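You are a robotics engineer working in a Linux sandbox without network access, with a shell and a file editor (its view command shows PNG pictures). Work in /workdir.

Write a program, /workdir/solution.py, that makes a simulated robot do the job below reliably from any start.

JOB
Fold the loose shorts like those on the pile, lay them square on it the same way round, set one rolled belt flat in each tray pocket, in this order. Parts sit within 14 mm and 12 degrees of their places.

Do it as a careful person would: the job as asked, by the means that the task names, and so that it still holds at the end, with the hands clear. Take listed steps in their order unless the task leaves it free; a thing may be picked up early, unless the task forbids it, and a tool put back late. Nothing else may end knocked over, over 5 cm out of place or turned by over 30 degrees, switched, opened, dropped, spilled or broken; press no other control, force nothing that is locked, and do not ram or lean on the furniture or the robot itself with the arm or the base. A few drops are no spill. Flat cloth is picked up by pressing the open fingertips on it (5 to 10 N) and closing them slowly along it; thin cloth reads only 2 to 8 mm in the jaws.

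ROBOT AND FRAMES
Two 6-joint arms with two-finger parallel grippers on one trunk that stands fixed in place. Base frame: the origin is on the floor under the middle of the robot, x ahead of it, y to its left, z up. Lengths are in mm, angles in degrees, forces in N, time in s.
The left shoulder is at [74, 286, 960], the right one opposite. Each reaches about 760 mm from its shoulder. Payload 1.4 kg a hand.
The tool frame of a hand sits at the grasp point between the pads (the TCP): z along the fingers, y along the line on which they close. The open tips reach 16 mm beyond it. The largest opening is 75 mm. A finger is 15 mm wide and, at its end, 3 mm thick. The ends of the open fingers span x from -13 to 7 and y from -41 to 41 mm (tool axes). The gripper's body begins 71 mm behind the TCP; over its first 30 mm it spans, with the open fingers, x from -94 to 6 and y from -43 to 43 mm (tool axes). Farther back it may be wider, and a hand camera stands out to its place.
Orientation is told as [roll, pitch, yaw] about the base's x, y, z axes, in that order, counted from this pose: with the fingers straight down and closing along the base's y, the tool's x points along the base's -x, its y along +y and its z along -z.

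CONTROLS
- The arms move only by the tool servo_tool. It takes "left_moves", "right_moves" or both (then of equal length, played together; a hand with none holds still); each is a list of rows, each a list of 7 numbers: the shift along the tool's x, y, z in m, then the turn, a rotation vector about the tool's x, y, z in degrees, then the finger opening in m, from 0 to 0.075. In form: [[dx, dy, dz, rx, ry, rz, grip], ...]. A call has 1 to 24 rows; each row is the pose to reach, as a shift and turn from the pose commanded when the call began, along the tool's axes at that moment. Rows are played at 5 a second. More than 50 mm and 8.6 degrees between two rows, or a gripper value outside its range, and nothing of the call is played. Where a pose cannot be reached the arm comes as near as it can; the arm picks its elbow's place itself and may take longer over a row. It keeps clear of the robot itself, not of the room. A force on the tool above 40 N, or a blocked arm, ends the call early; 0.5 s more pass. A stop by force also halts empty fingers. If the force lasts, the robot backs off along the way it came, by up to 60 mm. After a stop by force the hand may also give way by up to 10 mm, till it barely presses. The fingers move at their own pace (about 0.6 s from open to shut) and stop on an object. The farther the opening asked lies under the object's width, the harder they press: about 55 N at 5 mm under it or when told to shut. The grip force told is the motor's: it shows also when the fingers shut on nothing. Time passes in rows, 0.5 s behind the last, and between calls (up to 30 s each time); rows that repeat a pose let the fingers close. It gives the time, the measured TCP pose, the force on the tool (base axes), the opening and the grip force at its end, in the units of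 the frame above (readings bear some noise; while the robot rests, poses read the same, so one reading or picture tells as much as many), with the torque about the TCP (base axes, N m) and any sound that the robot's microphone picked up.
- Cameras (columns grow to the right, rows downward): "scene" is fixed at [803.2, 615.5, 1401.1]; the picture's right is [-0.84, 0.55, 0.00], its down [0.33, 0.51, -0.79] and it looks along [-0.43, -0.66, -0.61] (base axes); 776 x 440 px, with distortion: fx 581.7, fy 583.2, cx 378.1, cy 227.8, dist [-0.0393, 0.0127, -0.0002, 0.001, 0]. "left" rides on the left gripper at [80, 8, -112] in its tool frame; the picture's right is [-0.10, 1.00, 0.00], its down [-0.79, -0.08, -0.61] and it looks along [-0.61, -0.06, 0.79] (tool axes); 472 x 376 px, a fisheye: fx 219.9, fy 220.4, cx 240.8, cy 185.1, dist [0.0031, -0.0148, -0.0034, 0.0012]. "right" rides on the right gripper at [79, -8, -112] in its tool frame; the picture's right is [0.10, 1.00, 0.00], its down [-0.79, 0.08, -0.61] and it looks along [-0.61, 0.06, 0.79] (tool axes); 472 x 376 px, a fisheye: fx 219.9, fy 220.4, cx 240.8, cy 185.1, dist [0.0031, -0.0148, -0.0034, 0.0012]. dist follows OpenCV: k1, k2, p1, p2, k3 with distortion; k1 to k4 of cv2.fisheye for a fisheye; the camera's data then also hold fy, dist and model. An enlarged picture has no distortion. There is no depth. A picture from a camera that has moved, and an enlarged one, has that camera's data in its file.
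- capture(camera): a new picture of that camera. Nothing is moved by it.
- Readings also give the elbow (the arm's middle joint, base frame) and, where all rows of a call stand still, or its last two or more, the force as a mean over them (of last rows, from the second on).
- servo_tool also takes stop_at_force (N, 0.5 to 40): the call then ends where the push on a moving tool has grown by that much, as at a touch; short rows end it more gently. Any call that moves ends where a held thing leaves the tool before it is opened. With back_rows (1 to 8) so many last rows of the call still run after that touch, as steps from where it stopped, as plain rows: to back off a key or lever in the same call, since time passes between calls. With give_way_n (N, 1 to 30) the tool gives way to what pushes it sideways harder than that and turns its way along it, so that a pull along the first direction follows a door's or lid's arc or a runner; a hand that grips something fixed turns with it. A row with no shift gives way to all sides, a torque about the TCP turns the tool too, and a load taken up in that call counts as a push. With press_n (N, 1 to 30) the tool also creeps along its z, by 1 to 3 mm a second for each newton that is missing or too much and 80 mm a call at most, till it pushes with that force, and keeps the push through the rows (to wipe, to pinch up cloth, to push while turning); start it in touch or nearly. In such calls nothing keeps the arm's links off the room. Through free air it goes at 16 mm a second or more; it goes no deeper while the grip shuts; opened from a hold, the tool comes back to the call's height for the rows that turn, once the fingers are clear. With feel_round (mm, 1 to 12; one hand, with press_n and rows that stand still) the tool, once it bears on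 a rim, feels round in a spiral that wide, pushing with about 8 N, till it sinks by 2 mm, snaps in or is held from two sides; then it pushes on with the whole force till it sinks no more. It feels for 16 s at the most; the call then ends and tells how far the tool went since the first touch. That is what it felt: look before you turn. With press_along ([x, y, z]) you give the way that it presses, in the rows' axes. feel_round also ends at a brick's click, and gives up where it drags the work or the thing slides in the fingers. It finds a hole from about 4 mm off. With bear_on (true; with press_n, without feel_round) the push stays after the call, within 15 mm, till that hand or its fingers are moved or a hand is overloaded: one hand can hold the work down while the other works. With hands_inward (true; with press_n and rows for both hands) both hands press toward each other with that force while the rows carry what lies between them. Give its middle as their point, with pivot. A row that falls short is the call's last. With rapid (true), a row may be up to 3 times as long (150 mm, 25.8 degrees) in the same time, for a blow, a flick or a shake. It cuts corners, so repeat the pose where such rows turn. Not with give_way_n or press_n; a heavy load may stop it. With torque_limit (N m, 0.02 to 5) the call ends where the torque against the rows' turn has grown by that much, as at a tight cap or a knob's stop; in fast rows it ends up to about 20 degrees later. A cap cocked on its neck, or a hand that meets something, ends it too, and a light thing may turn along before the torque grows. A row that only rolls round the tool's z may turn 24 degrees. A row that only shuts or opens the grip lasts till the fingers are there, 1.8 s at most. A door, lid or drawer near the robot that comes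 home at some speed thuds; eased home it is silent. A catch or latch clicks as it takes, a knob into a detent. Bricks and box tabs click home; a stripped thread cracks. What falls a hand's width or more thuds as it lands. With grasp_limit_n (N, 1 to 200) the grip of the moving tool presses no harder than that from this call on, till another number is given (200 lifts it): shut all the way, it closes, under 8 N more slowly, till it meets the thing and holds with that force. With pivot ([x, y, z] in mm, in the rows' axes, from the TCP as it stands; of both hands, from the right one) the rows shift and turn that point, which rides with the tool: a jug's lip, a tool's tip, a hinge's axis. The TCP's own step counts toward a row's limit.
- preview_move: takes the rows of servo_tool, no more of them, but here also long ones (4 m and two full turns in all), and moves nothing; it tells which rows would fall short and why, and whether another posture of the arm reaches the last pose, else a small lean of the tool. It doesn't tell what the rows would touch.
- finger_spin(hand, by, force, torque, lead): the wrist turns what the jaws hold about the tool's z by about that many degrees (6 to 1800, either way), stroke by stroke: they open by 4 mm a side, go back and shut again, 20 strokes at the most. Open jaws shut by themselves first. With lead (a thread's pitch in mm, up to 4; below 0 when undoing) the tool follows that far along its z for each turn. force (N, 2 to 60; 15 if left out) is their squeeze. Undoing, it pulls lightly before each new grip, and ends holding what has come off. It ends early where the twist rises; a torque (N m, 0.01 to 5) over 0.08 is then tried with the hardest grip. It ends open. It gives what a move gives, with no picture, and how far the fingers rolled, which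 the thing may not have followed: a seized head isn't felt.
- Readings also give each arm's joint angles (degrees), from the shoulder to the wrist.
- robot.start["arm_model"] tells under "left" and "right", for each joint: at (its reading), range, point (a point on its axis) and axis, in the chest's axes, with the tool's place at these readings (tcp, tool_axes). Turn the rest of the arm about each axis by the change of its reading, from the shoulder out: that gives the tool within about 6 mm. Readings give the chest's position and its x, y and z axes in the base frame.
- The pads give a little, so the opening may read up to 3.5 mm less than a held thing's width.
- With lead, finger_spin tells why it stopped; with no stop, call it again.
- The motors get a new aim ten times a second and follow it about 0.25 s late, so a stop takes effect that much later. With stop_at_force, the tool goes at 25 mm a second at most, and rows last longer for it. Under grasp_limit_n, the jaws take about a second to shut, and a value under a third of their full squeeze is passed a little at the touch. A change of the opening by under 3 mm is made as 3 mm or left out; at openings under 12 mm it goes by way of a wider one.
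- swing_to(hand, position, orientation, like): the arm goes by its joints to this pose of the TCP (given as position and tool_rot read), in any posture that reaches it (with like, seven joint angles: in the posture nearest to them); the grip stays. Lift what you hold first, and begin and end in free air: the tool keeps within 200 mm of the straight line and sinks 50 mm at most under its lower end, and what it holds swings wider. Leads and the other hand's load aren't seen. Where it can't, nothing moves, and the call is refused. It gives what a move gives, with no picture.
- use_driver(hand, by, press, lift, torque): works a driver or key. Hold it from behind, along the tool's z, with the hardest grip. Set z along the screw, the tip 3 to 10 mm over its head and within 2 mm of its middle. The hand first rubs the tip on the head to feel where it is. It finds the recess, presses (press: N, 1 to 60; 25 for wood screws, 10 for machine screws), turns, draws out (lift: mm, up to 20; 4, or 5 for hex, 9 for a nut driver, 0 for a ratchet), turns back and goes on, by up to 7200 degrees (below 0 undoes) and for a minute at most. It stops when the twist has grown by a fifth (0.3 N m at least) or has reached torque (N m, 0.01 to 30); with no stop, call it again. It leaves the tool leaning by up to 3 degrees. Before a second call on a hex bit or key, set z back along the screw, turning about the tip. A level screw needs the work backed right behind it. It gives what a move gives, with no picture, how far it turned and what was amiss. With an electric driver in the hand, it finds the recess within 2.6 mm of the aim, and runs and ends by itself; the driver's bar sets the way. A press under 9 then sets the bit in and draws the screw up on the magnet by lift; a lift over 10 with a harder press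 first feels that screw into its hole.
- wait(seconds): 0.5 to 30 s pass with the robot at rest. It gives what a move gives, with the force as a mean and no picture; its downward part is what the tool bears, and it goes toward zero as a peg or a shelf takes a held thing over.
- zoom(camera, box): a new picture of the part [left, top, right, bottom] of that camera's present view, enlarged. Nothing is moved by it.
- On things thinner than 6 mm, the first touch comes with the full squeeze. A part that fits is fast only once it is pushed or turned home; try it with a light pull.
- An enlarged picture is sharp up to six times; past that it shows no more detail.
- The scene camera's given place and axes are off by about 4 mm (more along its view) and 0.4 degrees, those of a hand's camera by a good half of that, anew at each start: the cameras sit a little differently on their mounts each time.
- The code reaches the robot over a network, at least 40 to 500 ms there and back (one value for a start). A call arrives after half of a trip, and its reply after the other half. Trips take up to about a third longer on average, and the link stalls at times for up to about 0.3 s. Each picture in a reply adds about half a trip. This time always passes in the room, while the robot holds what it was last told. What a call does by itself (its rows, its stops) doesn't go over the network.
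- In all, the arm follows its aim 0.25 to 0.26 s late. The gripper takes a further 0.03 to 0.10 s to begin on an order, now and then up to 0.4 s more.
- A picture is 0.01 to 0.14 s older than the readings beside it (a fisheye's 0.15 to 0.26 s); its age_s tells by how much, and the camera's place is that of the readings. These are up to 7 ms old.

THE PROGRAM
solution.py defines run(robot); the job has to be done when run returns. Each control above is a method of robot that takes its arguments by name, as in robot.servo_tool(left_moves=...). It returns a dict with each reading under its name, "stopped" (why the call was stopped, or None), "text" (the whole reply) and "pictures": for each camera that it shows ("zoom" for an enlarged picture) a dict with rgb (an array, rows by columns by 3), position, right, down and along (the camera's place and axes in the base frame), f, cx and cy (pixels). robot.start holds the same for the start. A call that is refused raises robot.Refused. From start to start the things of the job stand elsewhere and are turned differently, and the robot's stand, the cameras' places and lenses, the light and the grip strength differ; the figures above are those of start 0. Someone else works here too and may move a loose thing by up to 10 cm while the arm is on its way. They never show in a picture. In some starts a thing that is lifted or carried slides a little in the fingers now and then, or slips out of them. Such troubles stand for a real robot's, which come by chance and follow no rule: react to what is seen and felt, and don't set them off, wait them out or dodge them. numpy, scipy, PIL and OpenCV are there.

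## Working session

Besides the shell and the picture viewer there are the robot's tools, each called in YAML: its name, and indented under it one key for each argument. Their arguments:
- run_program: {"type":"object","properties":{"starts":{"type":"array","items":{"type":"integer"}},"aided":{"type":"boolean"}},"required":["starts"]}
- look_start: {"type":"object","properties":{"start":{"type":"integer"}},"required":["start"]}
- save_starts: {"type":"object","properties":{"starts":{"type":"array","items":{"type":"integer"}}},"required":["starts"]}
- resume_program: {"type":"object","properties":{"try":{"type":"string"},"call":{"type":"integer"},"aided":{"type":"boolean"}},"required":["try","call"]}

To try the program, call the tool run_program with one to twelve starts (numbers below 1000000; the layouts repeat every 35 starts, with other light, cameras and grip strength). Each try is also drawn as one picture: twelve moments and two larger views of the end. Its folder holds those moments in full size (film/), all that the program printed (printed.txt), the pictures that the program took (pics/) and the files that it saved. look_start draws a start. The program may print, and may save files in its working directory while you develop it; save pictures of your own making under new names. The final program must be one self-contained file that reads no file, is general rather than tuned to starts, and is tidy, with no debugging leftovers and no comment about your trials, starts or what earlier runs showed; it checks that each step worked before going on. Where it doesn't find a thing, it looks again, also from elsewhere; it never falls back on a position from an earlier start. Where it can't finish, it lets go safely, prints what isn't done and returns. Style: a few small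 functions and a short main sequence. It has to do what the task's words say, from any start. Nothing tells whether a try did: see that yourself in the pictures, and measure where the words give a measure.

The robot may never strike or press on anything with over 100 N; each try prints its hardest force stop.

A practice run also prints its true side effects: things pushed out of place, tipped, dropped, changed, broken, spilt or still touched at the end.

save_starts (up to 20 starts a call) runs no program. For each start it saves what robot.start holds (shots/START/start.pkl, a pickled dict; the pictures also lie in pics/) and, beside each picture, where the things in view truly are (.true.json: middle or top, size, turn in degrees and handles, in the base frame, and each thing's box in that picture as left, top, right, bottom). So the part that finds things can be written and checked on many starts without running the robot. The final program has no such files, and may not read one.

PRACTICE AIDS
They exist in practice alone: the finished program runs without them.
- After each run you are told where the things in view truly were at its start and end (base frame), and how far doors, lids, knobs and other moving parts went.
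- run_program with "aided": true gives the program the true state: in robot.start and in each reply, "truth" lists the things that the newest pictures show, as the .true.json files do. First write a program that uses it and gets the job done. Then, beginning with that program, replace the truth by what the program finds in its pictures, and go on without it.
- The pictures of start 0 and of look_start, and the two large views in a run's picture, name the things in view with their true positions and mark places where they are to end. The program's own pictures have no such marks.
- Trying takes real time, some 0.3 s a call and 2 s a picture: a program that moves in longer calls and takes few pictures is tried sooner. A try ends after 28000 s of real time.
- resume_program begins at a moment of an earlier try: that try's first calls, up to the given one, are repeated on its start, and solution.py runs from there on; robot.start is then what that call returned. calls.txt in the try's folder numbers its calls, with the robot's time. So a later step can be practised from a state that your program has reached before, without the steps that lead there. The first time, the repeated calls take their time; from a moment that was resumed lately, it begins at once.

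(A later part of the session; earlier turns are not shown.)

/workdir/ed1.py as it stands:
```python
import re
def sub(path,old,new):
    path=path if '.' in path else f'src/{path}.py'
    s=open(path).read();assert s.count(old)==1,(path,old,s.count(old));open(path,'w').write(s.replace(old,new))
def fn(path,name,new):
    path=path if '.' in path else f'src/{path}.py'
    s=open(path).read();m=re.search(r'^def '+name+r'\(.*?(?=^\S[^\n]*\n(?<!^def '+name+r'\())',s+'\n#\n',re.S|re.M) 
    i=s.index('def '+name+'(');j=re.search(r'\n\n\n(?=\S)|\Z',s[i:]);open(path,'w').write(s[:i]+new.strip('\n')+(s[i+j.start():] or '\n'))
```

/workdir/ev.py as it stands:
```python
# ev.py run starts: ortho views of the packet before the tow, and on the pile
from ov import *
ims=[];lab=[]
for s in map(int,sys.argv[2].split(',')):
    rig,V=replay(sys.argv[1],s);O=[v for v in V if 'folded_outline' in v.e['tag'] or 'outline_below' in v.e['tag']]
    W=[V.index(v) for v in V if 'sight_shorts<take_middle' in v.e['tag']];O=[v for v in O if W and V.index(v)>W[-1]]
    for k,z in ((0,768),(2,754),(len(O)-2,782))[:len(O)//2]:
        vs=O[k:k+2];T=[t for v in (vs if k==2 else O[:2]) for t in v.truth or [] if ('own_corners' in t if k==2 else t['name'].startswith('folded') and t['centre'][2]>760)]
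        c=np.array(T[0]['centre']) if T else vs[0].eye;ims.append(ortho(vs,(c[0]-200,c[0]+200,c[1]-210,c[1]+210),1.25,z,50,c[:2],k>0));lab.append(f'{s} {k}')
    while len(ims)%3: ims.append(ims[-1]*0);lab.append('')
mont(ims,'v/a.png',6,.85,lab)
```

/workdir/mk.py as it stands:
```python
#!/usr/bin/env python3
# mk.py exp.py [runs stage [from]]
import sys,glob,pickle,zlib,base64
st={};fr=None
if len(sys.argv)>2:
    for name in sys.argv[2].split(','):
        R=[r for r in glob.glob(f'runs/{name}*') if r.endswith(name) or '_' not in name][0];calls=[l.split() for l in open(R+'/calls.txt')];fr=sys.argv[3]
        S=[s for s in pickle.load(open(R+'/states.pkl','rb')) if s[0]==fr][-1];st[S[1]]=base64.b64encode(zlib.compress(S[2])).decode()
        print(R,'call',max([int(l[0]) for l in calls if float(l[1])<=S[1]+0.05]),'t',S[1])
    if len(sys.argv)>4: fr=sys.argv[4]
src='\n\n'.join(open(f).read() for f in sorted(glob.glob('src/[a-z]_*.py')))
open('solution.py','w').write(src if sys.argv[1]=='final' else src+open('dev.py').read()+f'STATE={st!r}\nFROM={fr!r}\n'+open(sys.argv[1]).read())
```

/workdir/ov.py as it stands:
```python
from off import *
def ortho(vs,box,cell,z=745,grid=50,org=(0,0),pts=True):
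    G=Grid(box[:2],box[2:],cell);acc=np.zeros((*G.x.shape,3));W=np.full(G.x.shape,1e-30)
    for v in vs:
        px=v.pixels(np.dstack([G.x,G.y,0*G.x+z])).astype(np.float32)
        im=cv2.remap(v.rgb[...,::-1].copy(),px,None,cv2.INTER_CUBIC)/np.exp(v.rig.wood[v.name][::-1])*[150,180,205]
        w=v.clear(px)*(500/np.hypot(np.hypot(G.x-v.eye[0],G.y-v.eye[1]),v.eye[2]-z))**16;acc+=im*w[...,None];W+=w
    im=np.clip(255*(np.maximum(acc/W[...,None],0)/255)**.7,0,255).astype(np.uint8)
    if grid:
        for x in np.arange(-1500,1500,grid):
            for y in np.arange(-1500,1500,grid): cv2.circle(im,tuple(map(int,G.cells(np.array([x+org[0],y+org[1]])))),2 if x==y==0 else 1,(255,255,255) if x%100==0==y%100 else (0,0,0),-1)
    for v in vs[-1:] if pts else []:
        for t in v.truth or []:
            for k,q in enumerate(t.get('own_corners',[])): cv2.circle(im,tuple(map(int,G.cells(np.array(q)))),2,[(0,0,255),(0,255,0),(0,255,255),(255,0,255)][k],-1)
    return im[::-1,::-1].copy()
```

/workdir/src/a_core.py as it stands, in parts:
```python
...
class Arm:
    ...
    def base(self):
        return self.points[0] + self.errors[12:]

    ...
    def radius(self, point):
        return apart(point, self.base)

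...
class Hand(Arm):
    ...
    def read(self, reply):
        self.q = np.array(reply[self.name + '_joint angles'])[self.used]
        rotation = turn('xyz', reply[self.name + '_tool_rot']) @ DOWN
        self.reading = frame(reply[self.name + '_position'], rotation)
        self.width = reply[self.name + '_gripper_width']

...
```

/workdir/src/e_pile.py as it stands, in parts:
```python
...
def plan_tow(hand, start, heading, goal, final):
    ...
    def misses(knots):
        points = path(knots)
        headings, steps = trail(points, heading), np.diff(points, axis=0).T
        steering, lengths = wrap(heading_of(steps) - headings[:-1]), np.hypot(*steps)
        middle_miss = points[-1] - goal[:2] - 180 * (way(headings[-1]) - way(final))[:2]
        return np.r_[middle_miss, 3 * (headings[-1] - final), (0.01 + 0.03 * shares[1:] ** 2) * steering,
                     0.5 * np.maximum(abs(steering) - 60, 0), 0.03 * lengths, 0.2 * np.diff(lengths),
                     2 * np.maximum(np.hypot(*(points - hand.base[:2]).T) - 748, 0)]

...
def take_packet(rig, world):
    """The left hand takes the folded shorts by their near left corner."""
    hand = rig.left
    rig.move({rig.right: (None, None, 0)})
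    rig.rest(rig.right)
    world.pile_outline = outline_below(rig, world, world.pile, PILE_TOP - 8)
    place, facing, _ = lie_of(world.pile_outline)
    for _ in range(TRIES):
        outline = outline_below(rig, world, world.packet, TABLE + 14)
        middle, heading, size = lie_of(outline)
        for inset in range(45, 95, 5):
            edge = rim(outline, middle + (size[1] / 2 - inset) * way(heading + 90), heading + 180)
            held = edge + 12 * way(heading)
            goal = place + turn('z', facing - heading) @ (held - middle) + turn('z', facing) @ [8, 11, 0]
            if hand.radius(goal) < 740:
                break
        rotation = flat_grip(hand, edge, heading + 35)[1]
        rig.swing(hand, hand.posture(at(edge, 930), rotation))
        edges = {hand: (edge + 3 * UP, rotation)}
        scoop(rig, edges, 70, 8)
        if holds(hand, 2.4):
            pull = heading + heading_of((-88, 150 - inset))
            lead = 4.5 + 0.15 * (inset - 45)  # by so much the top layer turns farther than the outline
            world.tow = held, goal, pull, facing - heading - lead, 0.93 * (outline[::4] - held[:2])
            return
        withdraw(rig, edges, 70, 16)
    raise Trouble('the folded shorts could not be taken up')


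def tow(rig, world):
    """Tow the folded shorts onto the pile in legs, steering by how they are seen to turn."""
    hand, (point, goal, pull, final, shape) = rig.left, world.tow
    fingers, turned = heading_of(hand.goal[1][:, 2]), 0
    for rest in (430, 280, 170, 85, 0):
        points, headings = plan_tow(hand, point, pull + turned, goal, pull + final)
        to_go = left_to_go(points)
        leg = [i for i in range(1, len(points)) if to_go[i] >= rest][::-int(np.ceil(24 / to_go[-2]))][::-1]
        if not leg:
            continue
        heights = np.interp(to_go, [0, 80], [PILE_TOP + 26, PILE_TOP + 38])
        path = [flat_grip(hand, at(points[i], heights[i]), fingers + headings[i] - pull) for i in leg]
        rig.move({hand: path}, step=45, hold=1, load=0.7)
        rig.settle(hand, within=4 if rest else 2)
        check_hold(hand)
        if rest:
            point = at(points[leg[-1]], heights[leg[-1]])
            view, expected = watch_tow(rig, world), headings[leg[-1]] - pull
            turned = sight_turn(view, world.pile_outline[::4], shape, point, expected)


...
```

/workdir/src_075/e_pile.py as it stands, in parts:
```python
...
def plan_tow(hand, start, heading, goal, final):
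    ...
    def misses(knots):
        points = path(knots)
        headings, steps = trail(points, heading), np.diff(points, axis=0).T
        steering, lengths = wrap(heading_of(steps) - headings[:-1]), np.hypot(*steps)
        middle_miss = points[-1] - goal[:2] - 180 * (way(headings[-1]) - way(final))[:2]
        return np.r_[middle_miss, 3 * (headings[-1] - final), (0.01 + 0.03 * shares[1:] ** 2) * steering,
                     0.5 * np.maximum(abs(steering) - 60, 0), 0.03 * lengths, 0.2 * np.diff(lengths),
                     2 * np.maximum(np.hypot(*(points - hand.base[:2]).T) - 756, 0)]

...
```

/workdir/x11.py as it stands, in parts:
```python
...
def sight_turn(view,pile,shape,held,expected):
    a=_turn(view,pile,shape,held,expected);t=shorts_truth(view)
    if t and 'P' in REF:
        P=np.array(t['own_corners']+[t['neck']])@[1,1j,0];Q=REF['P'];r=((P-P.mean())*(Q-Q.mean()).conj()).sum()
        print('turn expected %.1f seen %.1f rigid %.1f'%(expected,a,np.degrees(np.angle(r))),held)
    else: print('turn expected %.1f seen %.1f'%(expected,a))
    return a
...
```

View /workdir/v/a.png

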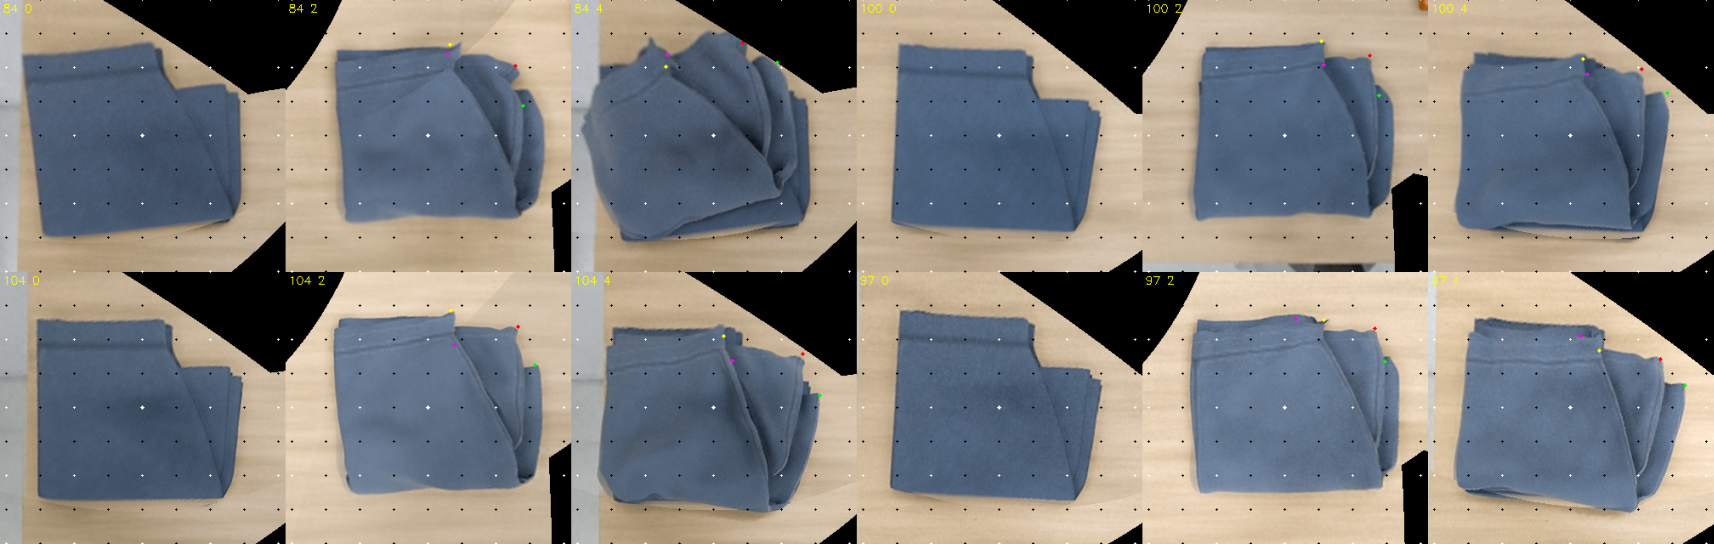

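```bash
cd /workdir; cat > ed5.py <<'EOF'
exec(open('ed1.py').read())
sub('e_pile',"            turned = sight_turn(view, world.pile_outline[::4], shape, point, expected)",
"""            trust = np.interp(rest, [85, 280], [0.5, 1])  # over the pile, less of the packet's outline shows
            turned = expected + trust * (sight_turn(view, world.pile_outline[::4], shape, point, expected) - expected)""")
sub('e_pile',"if hand.radius(goal) < 740:","if hand.radius(goal) < 750:")
sub('e_pile',"hand.base[:2]).T) - 748, 0)","hand.base[:2]).T) - 756, 0)")
EOF
python3 ed5.py; ./mk.py x11.py; python3 -c "import solution"
```

```text
(no output)
```

run_program:
  starts: [119,111,145,165,179,135,126,105,106,108,154,146]
  aided: true

```text
start 119: the program ran to its end; ended at 896 s after 527 calls; force stops 0; side effects: none; picture: runs/096_start119/film.png
truly, at the start (base frame, mm): blue work shorts middle [492.0, 488.0, 773.0], its own corners (two of the hem, then the upper outer ends) [[444.0, 482.0, 741.0], [493.0, 378.0, 741.0], [598.0, 406.0, 747.0], [576.0, 529.0, 742.0]], the middle of its top edge [544.0, 431.0, 741.0], 18% lying open; orange tray middle [658.0, 125.0, 751.0], turned -70.0 degrees; rolled belt middle [300.0, 254.0, 758.0], turned 9.0 degrees; rolled belt middle [263.0, -30.0, 758.0], turned 149.0 degrees; rolled belt middle [369.0, 88.0, 758.0], turned -110.0 degrees; rolled belt middle [509.0, -71.0, 758.0], turned -16.0 degrees; looped wire rope middle [280.0, -465.0, 759.0], turned -90.0 degrees; rope rest middle [280.0, -450.0, 747.0], turned -90.0 degrees; clip body middle [355.0, -164.0, 759.0], turned -97.0 degrees; clip body middle [270.0, -160.0, 759.0], turned -86.0 degrees; clip body middle [440.0, -168.0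, 759.0], turned -81.0 degrees; lot tag middle [515.0, -160.0, 759.0], turned -82.0 degrees; leaflet middle [689.0, -450.0, 873.0], turned -90.0 degrees; clip saddle middle [275.0, -730.0, 744.0], turned -96.0 degrees; clip saddle middle [360.0, -730.0, 744.0], turned -85.0 degrees; clip saddle middle [445.0, -730.0, 744.0], turned -93.0 degrees
truly, at the end (base frame, mm): blue work shorts middle [398.0, 960.0, 784.0], its own corners (two of the hem, then the upper outer ends) [[513.0, 838.0, 787.0], [488.0, 789.0, 782.0], [545.0, 933.0, 807.0], [524.0, 945.0, 781.0]], the middle of its top edge [497.0, 1112.0, 781.0], 29% lying open; orange tray middle [650.0, 127.0, 751.0], turned -69.0 degrees; rolled belt middle [672.0, 172.0, 762.0], turned -15.0 degrees; rolled belt middle [628.0, 82.0, 762.0], turned 135.0 degrees; rolled belt middle [604.0, 151.0, 762.0], turned -118.0 degrees; rolled belt middle [700.0, 108.0, 762.0], turned -10.0 degrees; looped wire rope middle [280.0, -465.0, 759.0], turned -90.0 degrees; rope rest middle [280.0, -450.0, 747.0], turned -90.0 degrees; leaflet middle [692.0, -466.0, 873.0], turned -90.0 degrees; clip body middle [355.0, -164.0, 759.0], turned -97.0 degrees; clip saddle middle [360.0, -730.0, 744.0], turned -85.0 degrees; clip body middle [440.0, -168.0, 759.0], turned -81.0 degrees; clip body middle [270.0, -160.0, 759.0], turned -86.0 degrees; clip saddle middle [275.0, -730.0, 744.0], turned -96.0 degrees; clip saddle middle [445.0, -730.0, 744.0], turned -93.0 degrees

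start 111: the program ran to its end; ended at 718 s after 553 calls; force stops 0; side effects: none; picture: runs/096_start111/film.png
truly, at the start (base frame, mm): blue work shorts middle [404.0, 463.0, 773.0], its own corners (two of the hem, then the upper outer ends) [[358.0, 479.0, 741.0], [358.0, 364.0, 741.0], [465.0, 344.0, 747.0], [498.0, 465.0, 742.0]], the middle of its top edge [427.0, 389.0, 741.0], 18% lying open; orange tray middle [599.0, 197.0, 751.0], turned -8.0 degrees; rolled belt middle [391.0, 131.0, 758.0], turned 175.0 degrees; rolled belt middle [455.0, -28.0, 758.0], turned 33.0 degrees; rolled belt middle [309.0, -52.0, 758.0], turned 38.0 degrees; rolled belt middle [603.0, 49.0, 758.0], turned -49.0 degrees; looped wire rope middle [330.0, -515.0, 759.0], turned -90.0 degrees; rope rest middle [330.0, -500.0, 747.0], turned -90.0 degrees; clip body middle [320.0, -210.0, 759.0], turned -86.0 degrees; clip body middle [405.0, -214.0, 759.0], turned -97.0 degrees; clip body middle [490.0, -218.0, 759.0], turned -81.0 degrees; lot tag middle [565.0, -210.0, 759.0], turned -82.0 degrees
truly, at the end (base frame, mm): blue work shorts middle [466.0, 893.0, 784.0], its own corners (two of the hem, then the upper outer ends) [[534.0, 730.0, 785.0], [522.0, 714.0, 767.0], [588.0, 817.0, 809.0], [593.0, 839.0, 788.0]], the middle of its top edge [599.0, 1000.0, 789.0], 29% lying open; orange tray middle [610.0, 193.0, 751.0], turned -16.0 degrees; rolled belt middle [633.0, 150.0, 762.0], turned 145.0 degrees; rolled belt middle [585.0, 240.0, 762.0], turned 27.0 degrees; rolled belt middle [566.0, 169.0, 762.0], turned 23.0 degrees; rolled belt middle [653.0, 220.0, 762.0], turned -55.0 degrees; looped wire rope middle [330.0, -515.0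, 759.0], turned -90.0 degrees; rope rest middle [330.0, -500.0, 747.0], turned -90.0 degrees; clip body middle [405.0, -214.0, 759.0], turned -97.0 degrees; clip body middle [320.0, -210.0, 759.0], turned -86.0 degrees; clip body middle [490.0, -218.0, 759.0], turned -81.0 degrees; lot tag middle [565.0, -210.0, 759.0], turned -82.0 degrees

start 145: the program ran to its end; ended at 725 s after 437 calls; force stops 0; side effects: none; picture: runs/096_start145/film.png
truly, at the start (base frame, mm): blue work shorts middle [489.0, 44.0, 773.0], its own corners (two of the hem, then the upper outer ends) [[443.0, 60.0, 741.0], [441.0, -54.0, 741.0], [548.0, -76.0, 747.0], [583.0, 44.0, 742.0]], the middle of its top edge [511.0, -30.0, 741.0], 18% lying open; orange tray middle [680.0, -356.0, 751.0], turned -85.0 degrees; rolled belt middle [352.0, -369.0, 758.0], turned -151.0 degrees; rolled belt middle [323.0, -481.0, 758.0], turned -66.0 degrees; rolled belt middle [530.0, -169.0, 758.0], turned -95.0 degrees; rolled belt middle [359.0, -256.0, 758.0], turned -165.0 degrees; clip body middle [320.0, -560.0, 759.0], turned -86.0 degrees; clip body middle [405.0, -564.0, 759.0], turned -97.0 degrees; clip body middle [490.0, -568.0, 759.0], turned -81.0 degrees
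truly, at the end (base frame, mm): blue work shorts middle [514.0, 456.0, 784.0], its own corners (two of the hem, then the upper outer ends) [[576.0, 291.0, 797.0], [567.0, 272.0, 784.0], [616.0, 405.0, 822.0], [637.0, 393.0, 791.0]], the middle of its top edge [659.0, 559.0, 785.0], 29% lying open; orange tray middle [680.0, -356.0, 751.0], turned -85.0 degrees; rolled belt middle [646.0, -399.0, 762.0], turned -146.0 degrees; rolled belt middle [638.0, -323.0, 762.0], turned -34.0 degrees; rolled belt middle [715.0, -389.0, 762.0], turned -118.0 degrees; rolled belt middle [710.0, -318.0, 762.0], turned -176.0 degrees; clip body middle [320.0, -560.0, 759.0], turned -86.0 degrees; clip body middle [405.0, -564.0, 759.0], turned -97.0 degrees; clip body middle [490.0, -568.0, 759.0], turned -81.0 degrees; folded work shorts middle [532.0, 429.0, 764.0], turned -93.0 degrees; lot tag middle [565.0, -560.0, 759.0], turned -82.0 degrees; folded work shorts middle [523.0, 420.0, 748.0], turned -95.0 degrees

start 165: the program ran to its end; ended at 695 s after 525 calls; force stops 0; side effects: none; picture: runs/096_start165/film.png
truly, at the start (base frame, mm): blue work shorts middle [535.0, 323.0, 773.0], its own corners (two of the hem, then the upper outer ends) [[487.0, 321.0, 741.0], [529.0, 214.0, 741.0], [636.0, 234.0, 747.0], [622.0, 359.0, 742.0]], the middle of its top edge [584.0, 263.0, 741.0], 18% lying open; orange tray middle [678.0, -60.0, 751.0], turned 129.0 degrees; rolled belt middle [428.0, 27.0, 758.0], turned -6.0 degrees; rolled belt middle [312.0, -273.0, 758.0], turned 7.0 degrees; rolled belt middle [330.0, -106.0, 758.0], turned -79.0 degrees; rolled belt middle [495.0, -82.0, 758.0], turned 103.0 degrees; clip body middle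 [320.0, -360.0, 759.0], turned -86.0 degrees; clip body middle [405.0, -364.0, 759.0], turned -97.0 degrees; clip body middle [490.0, -368.0, 759.0], turned -81.0 degrees; lot tag middle [565.0, -360.0, 759.0], turned -82.0 degrees
truly, at the end (base frame, mm): blue work shorts middle [504.0, 676.0, 784.0], its own corners (two of the hem, then the upper outer ends) [[557.0, 511.0, 794.0], [520.0, 490.0, 765.0], [620.0, 615.0, 808.0], [599.0, 625.0, 776.0]], the middle of its top edge [661.0, 775.0, 783.0], 31% lying open; orange tray middle [673.0, -63.0, 751.0], turned 128.0 degrees; rolled belt middle [719.0, -71.0, 762.0], turned -32.0 degrees; rolled belt middle [620.0, -58.0, 762.0], turned 21.0 degrees; rolled belt middle [664.0, -116.0, 762.0], turned -99.0 degrees; rolled belt middle [680.0, -13.0, 762.0], turned 100.0 degrees; clip body middle [320.0, -360.0, 759.0], turned -86.0 degrees; clip body middle [405.0, -364.0, 759.0], turned -97.0 degrees; clip body middle [490.0, -368.0, 759.0], turned -81.0 degrees; looped wire rope middle [330.0, -665.0, 759.0], turned -90.0 degrees; rope rest middle [330.0, -650.0, 747.0], turned -90.0 degrees; lot tag middle [565.0, -360.0, 759.0], turned -82.0 degrees; folded work shorts middle [522.0, 664.0, 764.0], turned -96.0 degrees; folded work shorts middle [514.0, 659.0, 748.0], turned -99.0 degrees

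start 179: the program ran to its end; ended at 801 s after 576 calls; force stops 2, the hardest at 40 N; side effects: none; picture: runs/096_start179/film.png
truly, at the start (base frame, mm): blue work shorts middle [482.0, 461.0, 773.0], its own corners (two of the hem, then the upper outer ends) [[434.0, 459.0, 741.0], [472.0, 351.0, 741.0], [580.0, 368.0, 747.0], [570.0, 494.0, 742.0]], the middle of its top edge [529.0, 399.0, 741.0], 18% lying open; orange tray middle [530.0, 102.0, 751.0], turned -158.0 degrees; rolled belt middle [285.0, 20.0, 758.0], turned -75.0 degrees; rolled belt middle [454.0, -127.0, 758.0], turned 79.0 degrees; rolled belt middle [346.0, 235.0, 758.0], turned 89.0 degrees; rolled belt middle [377.0, 70.0, 758.0], turned 173.0 degrees; clip body middle [270.0, -210.0, 759.0], turned -86.0 degrees; clip body middle [355.0, -214.0, 759.0], turned -97.0 degrees; clip body middle [440.0, -218.0, 759.0], turned -81.0 degrees; lot tag middle [515.0, -210.0, 759.0], turned -82.0 degrees
truly, at the end (base frame, mm): blue work shorts middle [465.0, 851.0, 784.0], its own corners (two of the hem, then the upper outer ends) [[545.0, 681.0, 787.0], [517.0, 681.0, 782.0], [587.0, 831.0, 829.0], [586.0, 804.0, 776.0]], the middle of its top edge [604.0, 983.0, 776.0], 30% lying open; orange tray middle [531.0, 102.0, 751.0], turned -158.0 degrees; rolled belt middle [514.0, 58.0, 762.0], turned -94.0 degrees; rolled belt middle [483.0, 124.0, 762.0], turned 100.0 degrees; rolled belt middle [555.0, 149.0, 762.0], turned 68.0 degrees; rolled belt middle [576.0, 80.0, 762.0], turned 159.0 degrees; looped wire rope middle [280.0, -515.0, 759.0], turned -90.0 degrees; rope rest middle [280.0, -500.0, 747.0], turned -90.0 degrees; leaflet middle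 [689.0, -500.0, 873.0], turned -90.0 degrees; clip body middle [440.0, -218.0, 759.0], turned -81.0 degrees; clip body middle [355.0, -214.0, 759.0], turned -97.0 degrees; lot tag middle [515.0, -210.0, 759.0], turned -82.0 degrees; clip body middle [270.0, -210.0, 759.0], turned -86.0 degrees

start 135: the program ran to its end; ended at 930 s after 586 calls; force stops 0; side effects: none; picture: runs/096_start135/film.png
truly, at the start (base frame, mm): blue work shorts middle [477.0, 528.0, 773.0], its own corners (two of the hem, then the upper outer ends) [[429.0, 537.0, 741.0], [444.0, 423.0, 741.0], [552.0, 416.0, 747.0], [570.0, 541.0, 742.0]], the middle of its top edge [509.0, 457.0, 741.0], 18% lying open; orange tray middle [703.0, 32.0, 751.0], turned -54.0 degrees; rolled belt middle [357.0, -5.0, 758.0], turned 134.0 degrees; rolled belt middle [500.0, -77.0, 758.0], turned 36.0 degrees; rolled belt middle [539.0, 293.0, 758.0], turned -92.0 degrees; rolled belt middle [503.0, 212.0, 758.0], turned 11.0 degrees; looped wire rope middle [380.0, -465.0, 759.0], turned -90.0 degrees; rope rest middle [380.0, -450.0, 747.0], turned -90.0 degrees; clip body middle [370.0, -160.0, 759.0], turned -86.0 degrees; clip body middle [455.0, -164.0, 759.0], turned -97.0 degrees; clip body middle [540.0, -168.0, 759.0], turned -81.0 degrees; clip saddle middle [375.0, -730.0, 744.0], turned -96.0 degrees; clip saddle middle [460.0, -730.0, 744.0], turned -85.0 degrees; lot tag middle [615.0, -160.0, 759.0], turned -82.0 degrees
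truly, at the end (base frame, mm): blue work shorts middle [492.0, 893.0, 784.0], its own corners (two of the hem, then the upper outer ends) [[592.0, 738.0, 778.0], [541.0, 711.0, 785.0], [627.0, 870.0, 813.0], [617.0, 842.0, 788.0]], the middle of its top edge [620.0, 1024.0, 767.0], 29% lying open; orange tray middle [699.0, 30.0, 751.0], turned -55.0 degrees; rolled belt middle [646.0, 39.0, 762.0], turned 119.0 degrees; rolled belt middle [687.0, -22.0, 762.0], turned 31.0 degrees; rolled belt middle [748.0, 21.0, 762.0], turned -151.0 degrees; rolled belt middle [709.0, 83.0, 762.0], turned -11.0 degrees; looped wire rope middle [380.0, -465.0, 759.0], turned -90.0 degrees; rope rest middle [380.0, -450.0, 747.0], turned -90.0 degrees; clip body middle [370.0, -160.0, 759.0], turned -86.0 degrees; clip saddle middle [375.0, -730.0, 744.0], turned -96.0 degrees; clip body middle [455.0, -164.0, 759.0], turned -97.0 degrees

start 126: the program ran to its end; ended at 682 s after 483 calls; force stops 0; side effects: none; picture: runs/096_start126/film.png
truly, at the start (base frame, mm): blue work shorts middle [585.0, 247.0, 773.0], its own corners (two of the hem, then the upper outer ends) [[537.0, 251.0, 741.0], [563.0, 140.0, 741.0], [672.0, 145.0, 747.0], [676.0, 270.0, 742.0]], the middle of its top edge [625.0, 180.0, 741.0], 18% lying open; orange tray middle [646.0, -152.0, 751.0], turned -175.0 degrees; rolled belt middle [499.0, 32.0, 758.0], turned -143.0 degrees; rolled belt middle [377.0, -104.0, 758.0], turned -85.0 degrees; rolled belt middle [593.0, -330.0, 758.0], turned 21.0 degrees; rolled belt middle [389.0, -337.0, 758.0], turned -75.0 degrees; clip body middle [370.0, -410.0, 759.0], turned -86.0 degrees; clip body middle [455.0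, -414.0, 759.0], turned -97.0 degrees; clip body middle [540.0, -418.0, 759.0], turned -81.0 degrees
truly, at the end (base frame, mm): blue work shorts middle [496.0, 609.0, 783.0], its own corners (two of the hem, then the upper outer ends) [[628.0, 471.0, 790.0], [610.0, 453.0, 770.0], [612.0, 596.0, 817.0], [620.0, 599.0, 795.0]], the middle of its top edge [597.0, 752.0, 781.0], 29% lying open; orange tray middle [648.0, -150.0, 751.0], turned -175.0 degrees; rolled belt middle [687.0, -185.0, 762.0], turned -171.0 degrees; rolled belt middle [609.0, -115.0, 762.0], turned -98.0 degrees; rolled belt middle [684.0, -110.0, 762.0], turned 42.0 degrees; rolled belt middle [611.0, -193.0, 762.0], turned -58.0 degrees; clip body middle [370.0, -410.0, 759.0], turned -86.0 degrees; clip body middle [455.0, -414.0, 759.0], turned -97.0 degrees; clip body middle [540.0, -418.0, 759.0], turned -81.0 degrees; folded work shorts middle [510.0, 585.0, 764.0], turned -80.0 degrees; folded work shorts middle [507.0, 577.0, 748.0], turned -83.0 degrees; looped wire rope middle [380.0, -715.0, 759.0], turned -90.0 degrees; lot tag middle [615.0, -410.0, 759.0], turned -82.0 degrees; rope rest middle [380.0, -700.0, 747.0], turned -90.0 degrees

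start 105: the program ran to its end; ended at 809 s after 521 calls; force stops 0; side effects: none; picture: runs/096_start105/film.png
truly, at the start (base frame, mm): blue work shorts middle [502.0, 260.0, 773.0], its own corners (two of the hem, then the upper outer ends) [[454.0, 252.0, 741.0], [507.0, 150.0, 741.0], [611.0, 182.0, 747.0], [585.0, 304.0, 742.0]], the middle of its top edge [557.0, 205.0, 741.0], 18% lying open; orange tray middle [664.0, -195.0, 751.0], turned 157.0 degrees; rolled belt middle [431.0, -27.0, 758.0], turned 160.0 degrees; rolled belt middle [360.0, -319.0, 758.0], turned 90.0 degrees; rolled belt middle [483.0, -180.0, 758.0], turned -83.0 degrees; rolled belt middle [498.0, -279.0, 758.0], turned -80.0 degrees; clip body middle [370.0, -410.0, 759.0], turned -86.0 degrees; clip body middle [455.0, -414.0, 759.0], turned -97.0 degrees; clip body middle [540.0, -418.0, 759.0], turned -81.0 degrees; lot tag middle [615.0, -410.0, 759.0], turned -82.0 degrees
truly, at the end (base frame, mm): blue work shorts middle [489.0, 594.0, 784.0], its own corners (two of the hem, then the upper outer ends) [[573.0, 428.0, 786.0], [540.0, 415.0, 787.0], [603.0, 538.0, 818.0], [607.0, 539.0, 792.0]], the middle of its top edge [635.0, 693.0, 781.0], 30% lying open; orange tray middle [661.0, -190.0, 751.0], turned 157.0 degrees; rolled belt middle [679.0, -236.0, 762.0], turned 129.0 degrees; rolled belt middle [612.0, -210.0, 762.0], turned 103.0 degrees; rolled belt middle [709.0, -169.0, 762.0], turned -87.0 degrees; rolled belt middle [639.0, -142.0, 762.0], turned -67.0 degrees; clip body middle [370.0, -410.0, 759.0], turned -86.0 degrees; clip body middle [455.0, -414.0, 759.0], turned -97.0 degrees; clip body middle [540.0, -418.0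, 759.0], turned -81.0 degrees; folded work shorts middle [501.0, 573.0, 764.0], turned -95.0 degrees; looped wire rope middle [380.0, -715.0, 759.0], turned -90.0 degrees; lot tag middle [615.0, -410.0, 759.0], turned -82.0 degrees; rope rest middle [380.0, -700.0, 747.0], turned -90.0 degrees

start 106: the program ran to its end; ended at 890 s after 560 calls; force stops 0; side effects: none; picture: runs/096_start106/film.png
truly, at the start (base frame, mm): blue work shorts middle [444.0, 148.0, 773.0], its own corners (two of the hem, then the upper outer ends) [[395.0, 148.0, 741.0], [431.0, 39.0, 741.0], [539.0, 53.0, 747.0], [533.0, 178.0, 742.0]], the middle of its top edge [489.0, 85.0, 741.0], 18% lying open; orange tray middle [676.0, -133.0, 751.0], turned 76.0 degrees; rolled belt middle [535.0, -155.0, 758.0], turned 87.0 degrees; rolled belt middle [409.0, -327.0, 758.0], turned -90.0 degrees; rolled belt middle [328.0, -203.0, 758.0], turned 162.0 degrees; rolled belt middle [423.0, -213.0, 758.0], turned -161.0 degrees; clip body middle [320.0, -460.0, 759.0], turned -86.0 degrees; clip body middle [405.0, -464.0, 759.0], turned -97.0 degrees; clip body middle [490.0, -468.0, 759.0], turned -81.0 degrees; lot tag middle [565.0, -460.0, 759.0], turned -82.0 degrees
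truly, at the end (base frame, mm): blue work shorts middle [456.0, 599.0, 784.0], its own corners (two of the hem, then the upper outer ends) [[531.0, 446.0, 782.0], [482.0, 424.0, 782.0], [577.0, 522.0, 810.0], [591.0, 525.0, 788.0]], the middle of its top edge [619.0, 700.0, 781.0], 30% lying open; orange tray middle [670.0, -129.0, 751.0], turned 76.0 degrees; rolled belt middle [694.0, -175.0, 762.0], turned 82.0 degrees; rolled belt middle [641.0, -83.0, 762.0], turned -64.0 degrees; rolled belt middle [625.0, -156.0, 762.0], turned 158.0 degrees; rolled belt middle [712.0, -104.0, 762.0], turned -156.0 degrees; clip body middle [320.0, -460.0, 759.0], turned -86.0 degrees; clip body middle [405.0, -464.0, 759.0], turned -97.0 degrees; clip body middle [490.0, -468.0, 759.0], turned -81.0 degrees; folded work shorts middle [473.0, 581.0, 764.0], turned -91.0 degrees; lot tag middle [565.0, -460.0, 759.0], turned -82.0 degrees; looped wire rope middle [330.0, -765.0, 759.0], turned -90.0 degrees

start 108: the program ran to its end; ended at 634 s after 499 calls; force stops 0; side effects: none; picture: runs/096_start108/film.png
truly, at the start (base frame, mm): blue work shorts middle [500.0, 282.0, 773.0], its own corners (two of the hem, then the upper outer ends) [[452.0, 279.0, 741.0], [494.0, 173.0, 741.0], [601.0, 194.0, 747.0], [587.0, 319.0, 742.0]], the middle of its top edge [549.0, 222.0, 741.0], 18% lying open; orange tray middle [614.0, -12.0, 751.0], turned 131.0 degrees; rolled belt middle [330.0, -115.0, 758.0], turned 165.0 degrees; rolled belt middle [430.0, -13.0, 758.0], turned -158.0 degrees; rolled belt middle [313.0, -243.0, 758.0], turned -153.0 degrees; rolled belt middle [508.0, -263.0, 758.0], turned 67.0 degrees; clip body middle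 [320.0, -360.0, 759.0], turned -86.0 degrees; clip body middle [405.0, -364.0, 759.0], turned -97.0 degrees; clip body middle [490.0, -368.0, 759.0], turned -81.0 degrees; lot tag middle [565.0, -360.0, 759.0], turned -82.0 degrees
truly, at the end (base frame, mm): blue work shorts middle [500.0, 670.0, 784.0], its own corners (two of the hem, then the upper outer ends) [[625.0, 548.0, 779.0], [580.0, 499.0, 784.0], [633.0, 665.0, 818.0], [594.0, 646.0, 777.0]], the middle of its top edge [625.0, 808.0, 779.0], 32% lying open; orange tray middle [618.0, -7.0, 751.0], turned 131.0 degrees; rolled belt middle [618.0, 44.0, 762.0], turned 162.0 degrees; rolled belt middle [667.0, -12.0, 762.0], turned -171.0 degrees; rolled belt middle [564.0, -6.0, 762.0], turned -135.0 degrees; rolled belt middle [613.0, -59.0, 762.0], turned 83.0 degrees; clip body middle [405.0, -364.0, 759.0], turned -97.0 degrees; clip body middle [320.0, -360.0, 759.0], turned -86.0 degrees; clip body middle [490.0, -368.0, 759.0], turned -81.0 degrees; looped wire rope middle [330.0, -665.0, 759.0], turned -90.0 degrees; lot tag middle [565.0, -360.0, 759.0], turned -82.0 degrees; rope rest middle [330.0, -650.0, 747.0], turned -90.0 degrees; folded work shorts middle [517.0, 651.0, 764.0], turned -79.0 degrees

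start 154: the program ran to its end; ended at 876 s after 576 calls; force stops 0; side effects: none; picture: runs/096_start154/film.png
truly, at the start (base frame, mm): blue work shorts middle [492.0, 488.0, 773.0], its own corners (two of the hem, then the upper outer ends) [[444.0, 482.0, 741.0], [493.0, 378.0, 741.0], [598.0, 406.0, 747.0], [576.0, 529.0, 742.0]], the middle of its top edge [544.0, 431.0, 741.0], 18% lying open; orange tray middle [658.0, 125.0, 751.0], turned -70.0 degrees; rolled belt middle [300.0, 254.0, 758.0], turned 9.0 degrees; rolled belt middle [263.0, -30.0, 758.0], turned 149.0 degrees; rolled belt middle [369.0, 88.0, 758.0], turned -110.0 degrees; rolled belt middle [509.0, -71.0, 758.0], turned -16.0 degrees; looped wire rope middle [280.0, -465.0, 759.0], turned -90.0 degrees; rope rest middle [280.0, -450.0, 747.0], turned -90.0 degrees; clip body middle [355.0, -164.0, 759.0], turned -97.0 degrees; clip body middle [270.0, -160.0, 759.0], turned -86.0 degrees; clip body middle [440.0, -168.0, 759.0], turned -81.0 degrees; lot tag middle [515.0, -160.0, 759.0], turned -82.0 degrees; leaflet middle [689.0, -450.0, 873.0], turned -90.0 degrees; clip saddle middle [275.0, -730.0, 744.0], turned -96.0 degrees; clip saddle middle [360.0, -730.0, 744.0], turned -85.0 degrees; clip saddle middle [445.0, -730.0, 744.0], turned -93.0 degrees
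truly, at the end (base frame, mm): blue work shorts middle [405.0, 931.0, 784.0], its own corners (two of the hem, then the upper outer ends) [[496.0, 778.0, 778.0], [473.0, 761.0, 764.0], [525.0, 867.0, 794.0], [502.0, 891.0, 780.0]], the middle of its top edge [539.0, 1028.0, 786.0], 29% lying open; orange tray middle [652.0, 125.0, 751.0], turned -69.0 degrees; rolled belt middle [676.0, 170.0, 762.0], turned -15.0 degrees; rolled belt middle [630.0, 79.0, 762.0], turned 132.0 degrees; rolled belt middle [607.0, 147.0, 762.0], turned -118.0 degrees; rolled belt middle [696.0, 105.0, 762.0], turned -23.0 degrees; looped wire rope middle [280.0, -465.0, 759.0], turned -90.0 degrees; rope rest middle [280.0, -450.0, 747.0], turned -90.0 degrees; leaflet middle [693.0, -467.0, 873.0], turned -91.0 degrees; clip body middle [355.0, -164.0, 759.0], turned -97.0 degrees; clip saddle middle [360.0, -730.0, 744.0], turned -85.0 degrees; clip body middle [440.0, -168.0, 759.0], turned -81.0 degrees; clip body middle [270.0, -160.0, 759.0], turned -86.0 degrees; clip saddle middle [275.0, -730.0, 744.0], turned -96.0 degrees; clip saddle middle [445.0, -730.0, 744.0], turned -93.0 degrees

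start 146: the program ran to its end; ended at 984 s after 577 calls; force stops 0; side effects: none; picture: runs/096_start146/film.png
truly, at the start (base frame, mm): blue work shorts middle [404.0, 463.0, 773.0], its own corners (two of the hem, then the upper outer ends) [[358.0, 479.0, 741.0], [358.0, 364.0, 741.0], [465.0, 344.0, 747.0], [498.0, 465.0, 742.0]], the middle of its top edge [427.0, 389.0, 741.0], 18% lying open; orange tray middle [599.0, 197.0, 751.0], turned -8.0 degrees; rolled belt middle [391.0, 131.0, 758.0], turned 175.0 degrees; rolled belt middle [455.0, -28.0, 758.0], turned 33.0 degrees; rolled belt middle [309.0, -52.0, 758.0], turned 38.0 degrees; rolled belt middle [603.0, 49.0, 758.0], turned -49.0 degrees; looped wire rope middle [330.0, -515.0, 759.0], turned -90.0 degrees; rope rest middle [330.0, -500.0, 747.0], turned -90.0 degrees; clip body middle [320.0, -210.0, 759.0], turned -86.0 degrees; clip body middle [405.0, -214.0, 759.0], turned -97.0 degrees; clip body middle [490.0, -218.0, 759.0], turned -81.0 degrees; lot tag middle [565.0, -210.0, 759.0], turned -82.0 degrees
truly, at the end (base frame, mm): blue work shorts middle [470.0, 894.0, 784.0], its own corners (two of the hem, then the upper outer ends) [[552.0, 736.0, 776.0], [512.0, 719.0, 775.0], [590.0, 848.0, 812.0], [593.0, 827.0, 788.0]], the middle of its top edge [607.0, 1000.0, 781.0], 29% lying open; orange tray middle [607.0, 192.0, 751.0], turned -16.0 degrees; rolled belt middle [631.0, 148.0, 762.0], turned 141.0 degrees; rolled belt middle [582.0, 234.0, 762.0], turned 30.0 degrees; rolled belt middle [564.0, 166.0, 762.0], turned 20.0 degrees; rolled belt middle [652.0, 213.0, 762.0], turned -58.0 degrees; looped wire rope middle [330.0, -515.0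, 759.0], turned -90.0 degrees; rope rest middle [330.0, -500.0, 747.0], turned -90.0 degrees; clip body middle [405.0, -214.0, 759.0], turned -97.0 degrees; clip body middle [320.0, -210.0, 759.0], turned -86.0 degrees; clip body middle [490.0, -218.0, 759.0], turned -81.0 degrees; lot tag middle [565.0, -210.0, 759.0], turned -82.0 degrees
```

```bash
cd /workdir; cp -r src src_096; for s in 119 111 145 165 179 135 126 105 106 108 154 146; do echo "--- $s"; grep -E "RESULT|TROUBLE|Trouble|!!|set_aside|raised" runs/096_start$s/out.txt | cut -c1-200; grep share_below runs/096_start$s/out.txt | sed 's/.*function is_\(.\).*-> /\1/' | tr '\n' ' '; echo; done; python3 ev.py 096 119,154,111,146,145,165
```

```text
--- 119
RESULT centre [-9, 35, 20] corners [[110, 171, 17], [-131, 154, 14], [-112, -104, 13], [53, -156, 9]] own [[88, -102, 23], [56, -147, 18], [133, -13, 43], [113, 2, 17]] neck [110, 171, 17] 812.0 0.29 
   !! 820.6 servo_tool stopped in row 3 (right hand): the held thing left the tool; the commanded pose is now the measured one []
871 raised_belts ( ) -> ()
b1.0 b1.0 b1.0 b1.0 t1.0 t1.0 b1.0 b1.0 b1.0 b1.0 b1.0 
--- 111
   !! 144.9 servo_tool stopped in row 4 (right hand): the held thing left the tool; the commanded pose is now the measured one []
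RESULT centre [-20, 16, 20] corners [[-116, 159, 19], [-157, -98, 25], [40, -162, 18], [119, 129, 23]] own [[45, -148, 21], [33, -164, 3], [101, -62, 45], [106, -40, 24]] neck [115, 121, 25] 813.0 0.2
694 raised_belts ( ) -> ()
b1.0 b1.0 b1.0 b1.0 t1.0 t1.0 t1.0 t1.0 b1.0 b1.0 b1.0 b1.0 
--- 145
RESULT centre [-19, 26, 20] corners [[-116, 158, 36], [-149, -95, 24], [43, -155, 20], [122, 139, 12]] own [[51, -136, 33], [43, -155, 20], [85, -20, 58], [107, -30, 27]] neck [120, 136, 21] 822.0 0.2
719 raised_belts ( ) -> ()
b1.0 b1.0 b1.0 b0.9 b0.8 b1.0 b1.0 
--- 165
RESULT centre [-19, 10, 20] corners [[-113, 157, 34], [-149, -123, 1], [49, -160, 8], [129, 125, 10]] own [[51, -149, 30], [16, -173, 1], [103, -38, 44], [81, -31, 12]] neck [127, 125, 19] 816.0 0.31 
676 raised_belts ( ) -> ()
b0.9 b0.9 b0.9 b1.0 t1.0 t1.0 b0.9 b0.9 b0.9 b0.9 
--- 179
   !! 87.0 wait stopped (right hand): the force on the tool passed its limit at 40 N (the readings are from after the stop); the commanded pose is now the measured one []
   !! 87.9 wait stopped (right hand): the force on the tool passed its limit at 40 N (the readings are from after the stop); the commanded pose is now the measured one []
   !! 336.3 servo_tool stopped in row 6 (right hand): the held thing left the tool; the commanded pose is now the measured one []
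RESULT centre [-27, 17, 20] corners [[125, 134, 12], [-133, 152, 35], [-156, -100, 12], [34, -160, 23]] own [[34, -160, 23], [7, -158, 18], [92, -16, 65], [88, -42, 12]] neck [125, 134, 12] 829.0 0.3 
796 raised_belts ( ) -> ()
b1.0 b0.9 b0.9 b1.0 t1.0 t1.0 t1.0 t1.0 b0.7 b0.8 b1.0 b1.0 
--- 135
267 set_aside ( left  3) -> None
   !! 322.9 servo_tool stopped in row 5 (right hand): the held thing left the tool; the commanded pose is now the measured one []
RESULT centre [-16, 36, 20] corners [[107, 172, 3], [-141, 142, 25], [-125, -97, 7], [85, -124, 5]] own [[89, -115, 14], [39, -144, 21], [119, 18, 49], [110, -10, 24]] neck [107, 172, 3] 817.0 0.29 [5
906 raised_belts ( ) -> ()
b1.0 b1.0 b1.0 b1.0 b1.0 t1.0 t1.0 t1.0 t1.0 b0.9 b1.0 b0.9 b0.9 
--- 126
RESULT centre [-10, 26, 19] corners [[115, 161, 18], [-119, 152, 32], [-130, -105, 18], [94, -137, 12]] own [[96, -133, 26], [76, -147, 6], [102, -7, 53], [111, -5, 31]] neck [115, 149, 17] 817.0 0.29
678 raised_belts ( ) -> ()
b1.0 b1.0 b0.0 b1.0 t1.0 t1.0 b0.9 b1.0 b1.0 b1.0 
--- 105
RESULT centre [-14, 20, 20] corners [[-127, 139, 27], [-142, -112, 30], [79, -144, 12], [124, 141, 14]] own [[84, -138, 22], [53, -154, 23], [105, -26, 54], [109, -25, 28]] neck [123, 131, 17] 818.0 0
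804 raised_belts ( ) -> ()
b1.0 b1.0 b1.0 t1.0 t1.0 t1.0 t1.0 b1.0 b1.0 b1.0 b1.0 
--- 106
RESULT centre [-17, 18, 20] corners [[-120, 151, 36], [-142, -123, 18], [56, -143, 10], [144, 122, 17]] own [[60, -134, 18], [12, -157, 18], [105, -57, 46], [119, -54, 24]] neck [144, 122, 17] 816.0 0
866 raised_belts ( ) -> ()
b1.0 b1.0 b1.0 b1.0 t1.0 t1.0 t0.6 t1.0 t1.0 b0.9 b1.0 b1.0 b1.0 
--- 108
RESULT centre [-13, 22, 20] corners [[136, 134, 15], [-121, 164, 24], [-133, -125, 6], [84, -134, 14]] own [[86, -122, 15], [33, -161, 20], [117, -8, 54], [75, -20, 13]] neck [136, 134, 15] 818.0 0.32
630 raised_belts ( ) -> ()
b1.0 b1.0 b1.0 t1.0 t1.0 b1.0 b1.0 b1.0 b1.0 b1.0 
--- 154
RESULT centre [-7, 5, 20] corners [[-88, 149, 14], [-155, -101, 20], [57, -171, 10], [143, 90, 11]] own [[61, -159, 14], [36, -173, 0], [103, -75, 30], [83, -48, 16]] neck [139, 82, 22] 806.0 0.29 [41
   !! 741.7 servo_tool stopped in row 3 (right hand): the held thing left the tool; the commanded pose is now the measured one []
852 raised_belts ( ) -> ()
b1.0 b1.0 b1.0 b1.0 t1.0 t1.0 t1.0 t1.0 b1.0 b1.0 b1.0 b1.0 b1.0 
--- 146
   !! 220.3 servo_tool stopped in row 3 (right hand): the held thing left the tool; the commanded pose is now the measured one []
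RESULT centre [-16, 17, 20] corners [[-120, 151, 30], [-157, -94, 16], [57, -152, 6], [126, 124, 10]] own [[64, -142, 12], [23, -158, 11], [103, -31, 48], [106, -52, 24]] neck [123, 121, 17] 812.0 0.2
952 raised_belts ( ) -> ()
b1.0 b1.0 b1.0 b1.0 b1.0 b1.0 t1.0 t1.0 t1.0 b1.0 b0.9 b0.9 b0.9 
```

View /workdir/v/a.png

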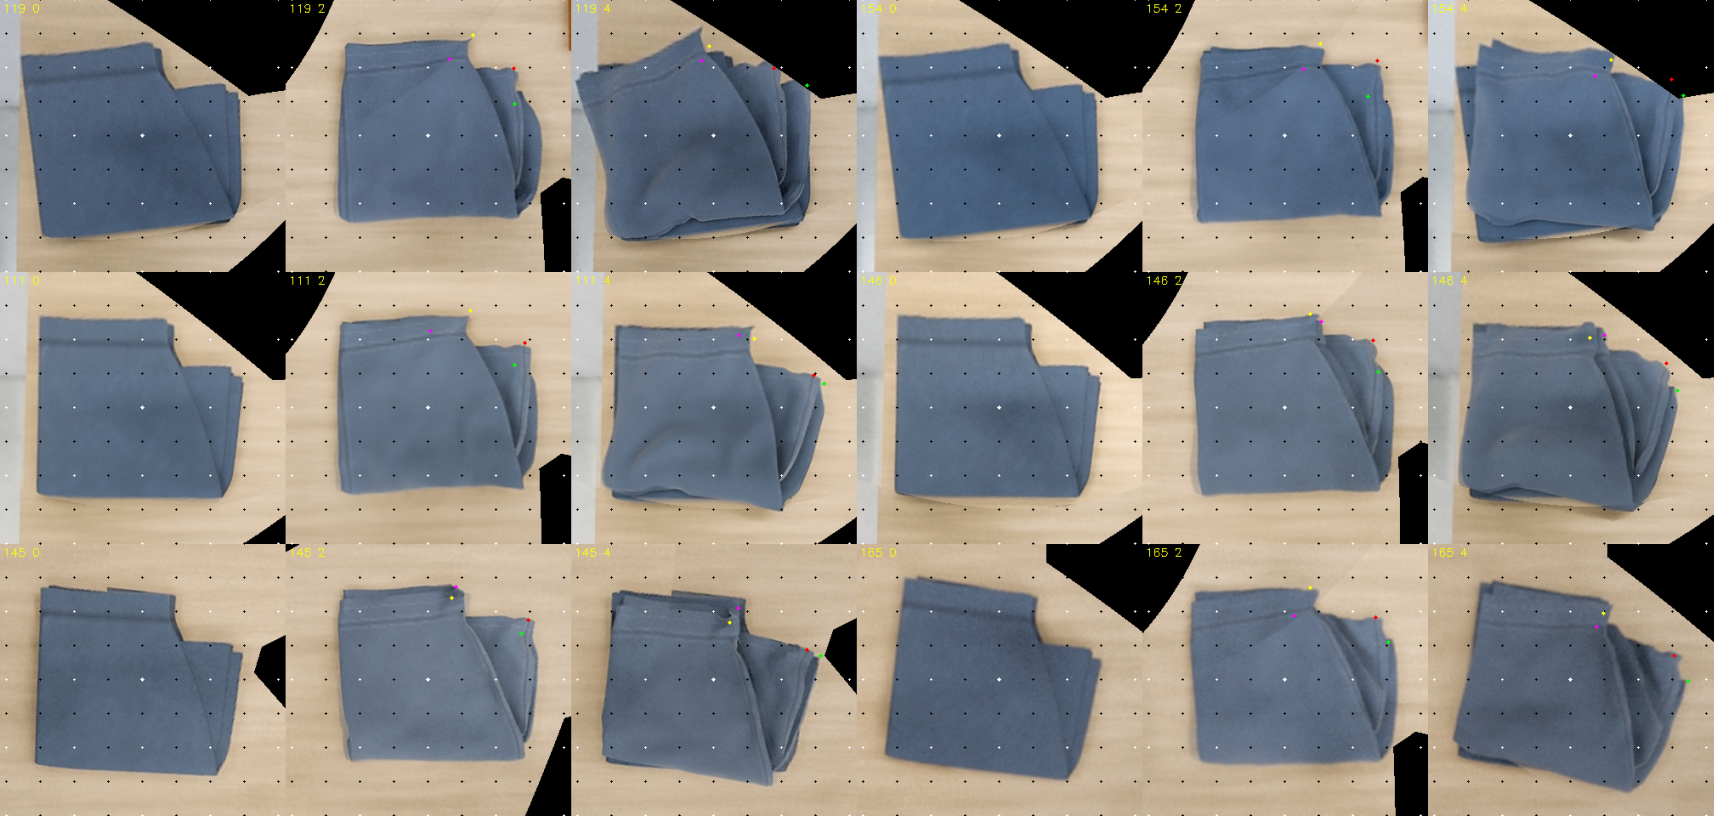

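```bash
cd /workdir; ls runs/096_start119 runs/096_start119/film; ls runs/096_start119/pics | tail -5; cat ev.py; ./mk.py final; python3 -c "import solution"; wc solution.py; python3 -m pyflakes solution.py 2>&1 | head; awk 'length>120' solution.py | wc -l
```

```text
runs/096_start119:
calls.txt
film
film.png
log.pkl
out.txt
pics
printed.txt
solution.py
states.pkl

runs/096_start119/film:
00_0s.png
01_25s.png
02_57s.png
03_101s.png
04_156s.png
05_222s.png
06_309s.png
07_435s.png
08_573s.png
09_710s.png
10_834s.png
11_896s.png
565_right.png
577_right.json
577_right.png
581_scene.json
581_scene.png
# ev.py run starts: ortho views of the packet before the tow, and on the pile
from ov import *
ims=[];lab=[]
for s in map(int,sys.argv[2].split(',')):
    rig,V=replay(sys.argv[1],s);O=[v for v in V if 'folded_outline' in v.e['tag'] or 'outline_below' in v.e['tag']]
    W=[V.index(v) for v in V if 'sight_shorts<take_middle' in v.e['tag']];O=[v for v in O if W and V.index(v)>W[-1]]
    for k,z in ((0,768),(2,754),(len(O)-2,782))[:len(O)//2]:
        vs=O[k:k+2];T=[t for v in (vs if k==2 else O[:2]) for t in v.truth or [] if ('own_corners' in t if k==2 else t['name'].startswith('folded') and t['centre'][2]>760)]
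        c=np.array(T[0]['centre']) if T else vs[0].eye;ims.append(ortho(vs,(c[0]-200,c[0]+200,c[1]-210,c[1]+210),1.25,z,50,c[:2],k>0));lab.append(f'{s} {k}')
    while len(ims)%3: ims.append(ims[-1]*0);lab.append('')
mont(ims,'v/a.png',6,.85,lab)
 1643  9869 76726 solution.py
python3.13: No module named pyflakes
0
```

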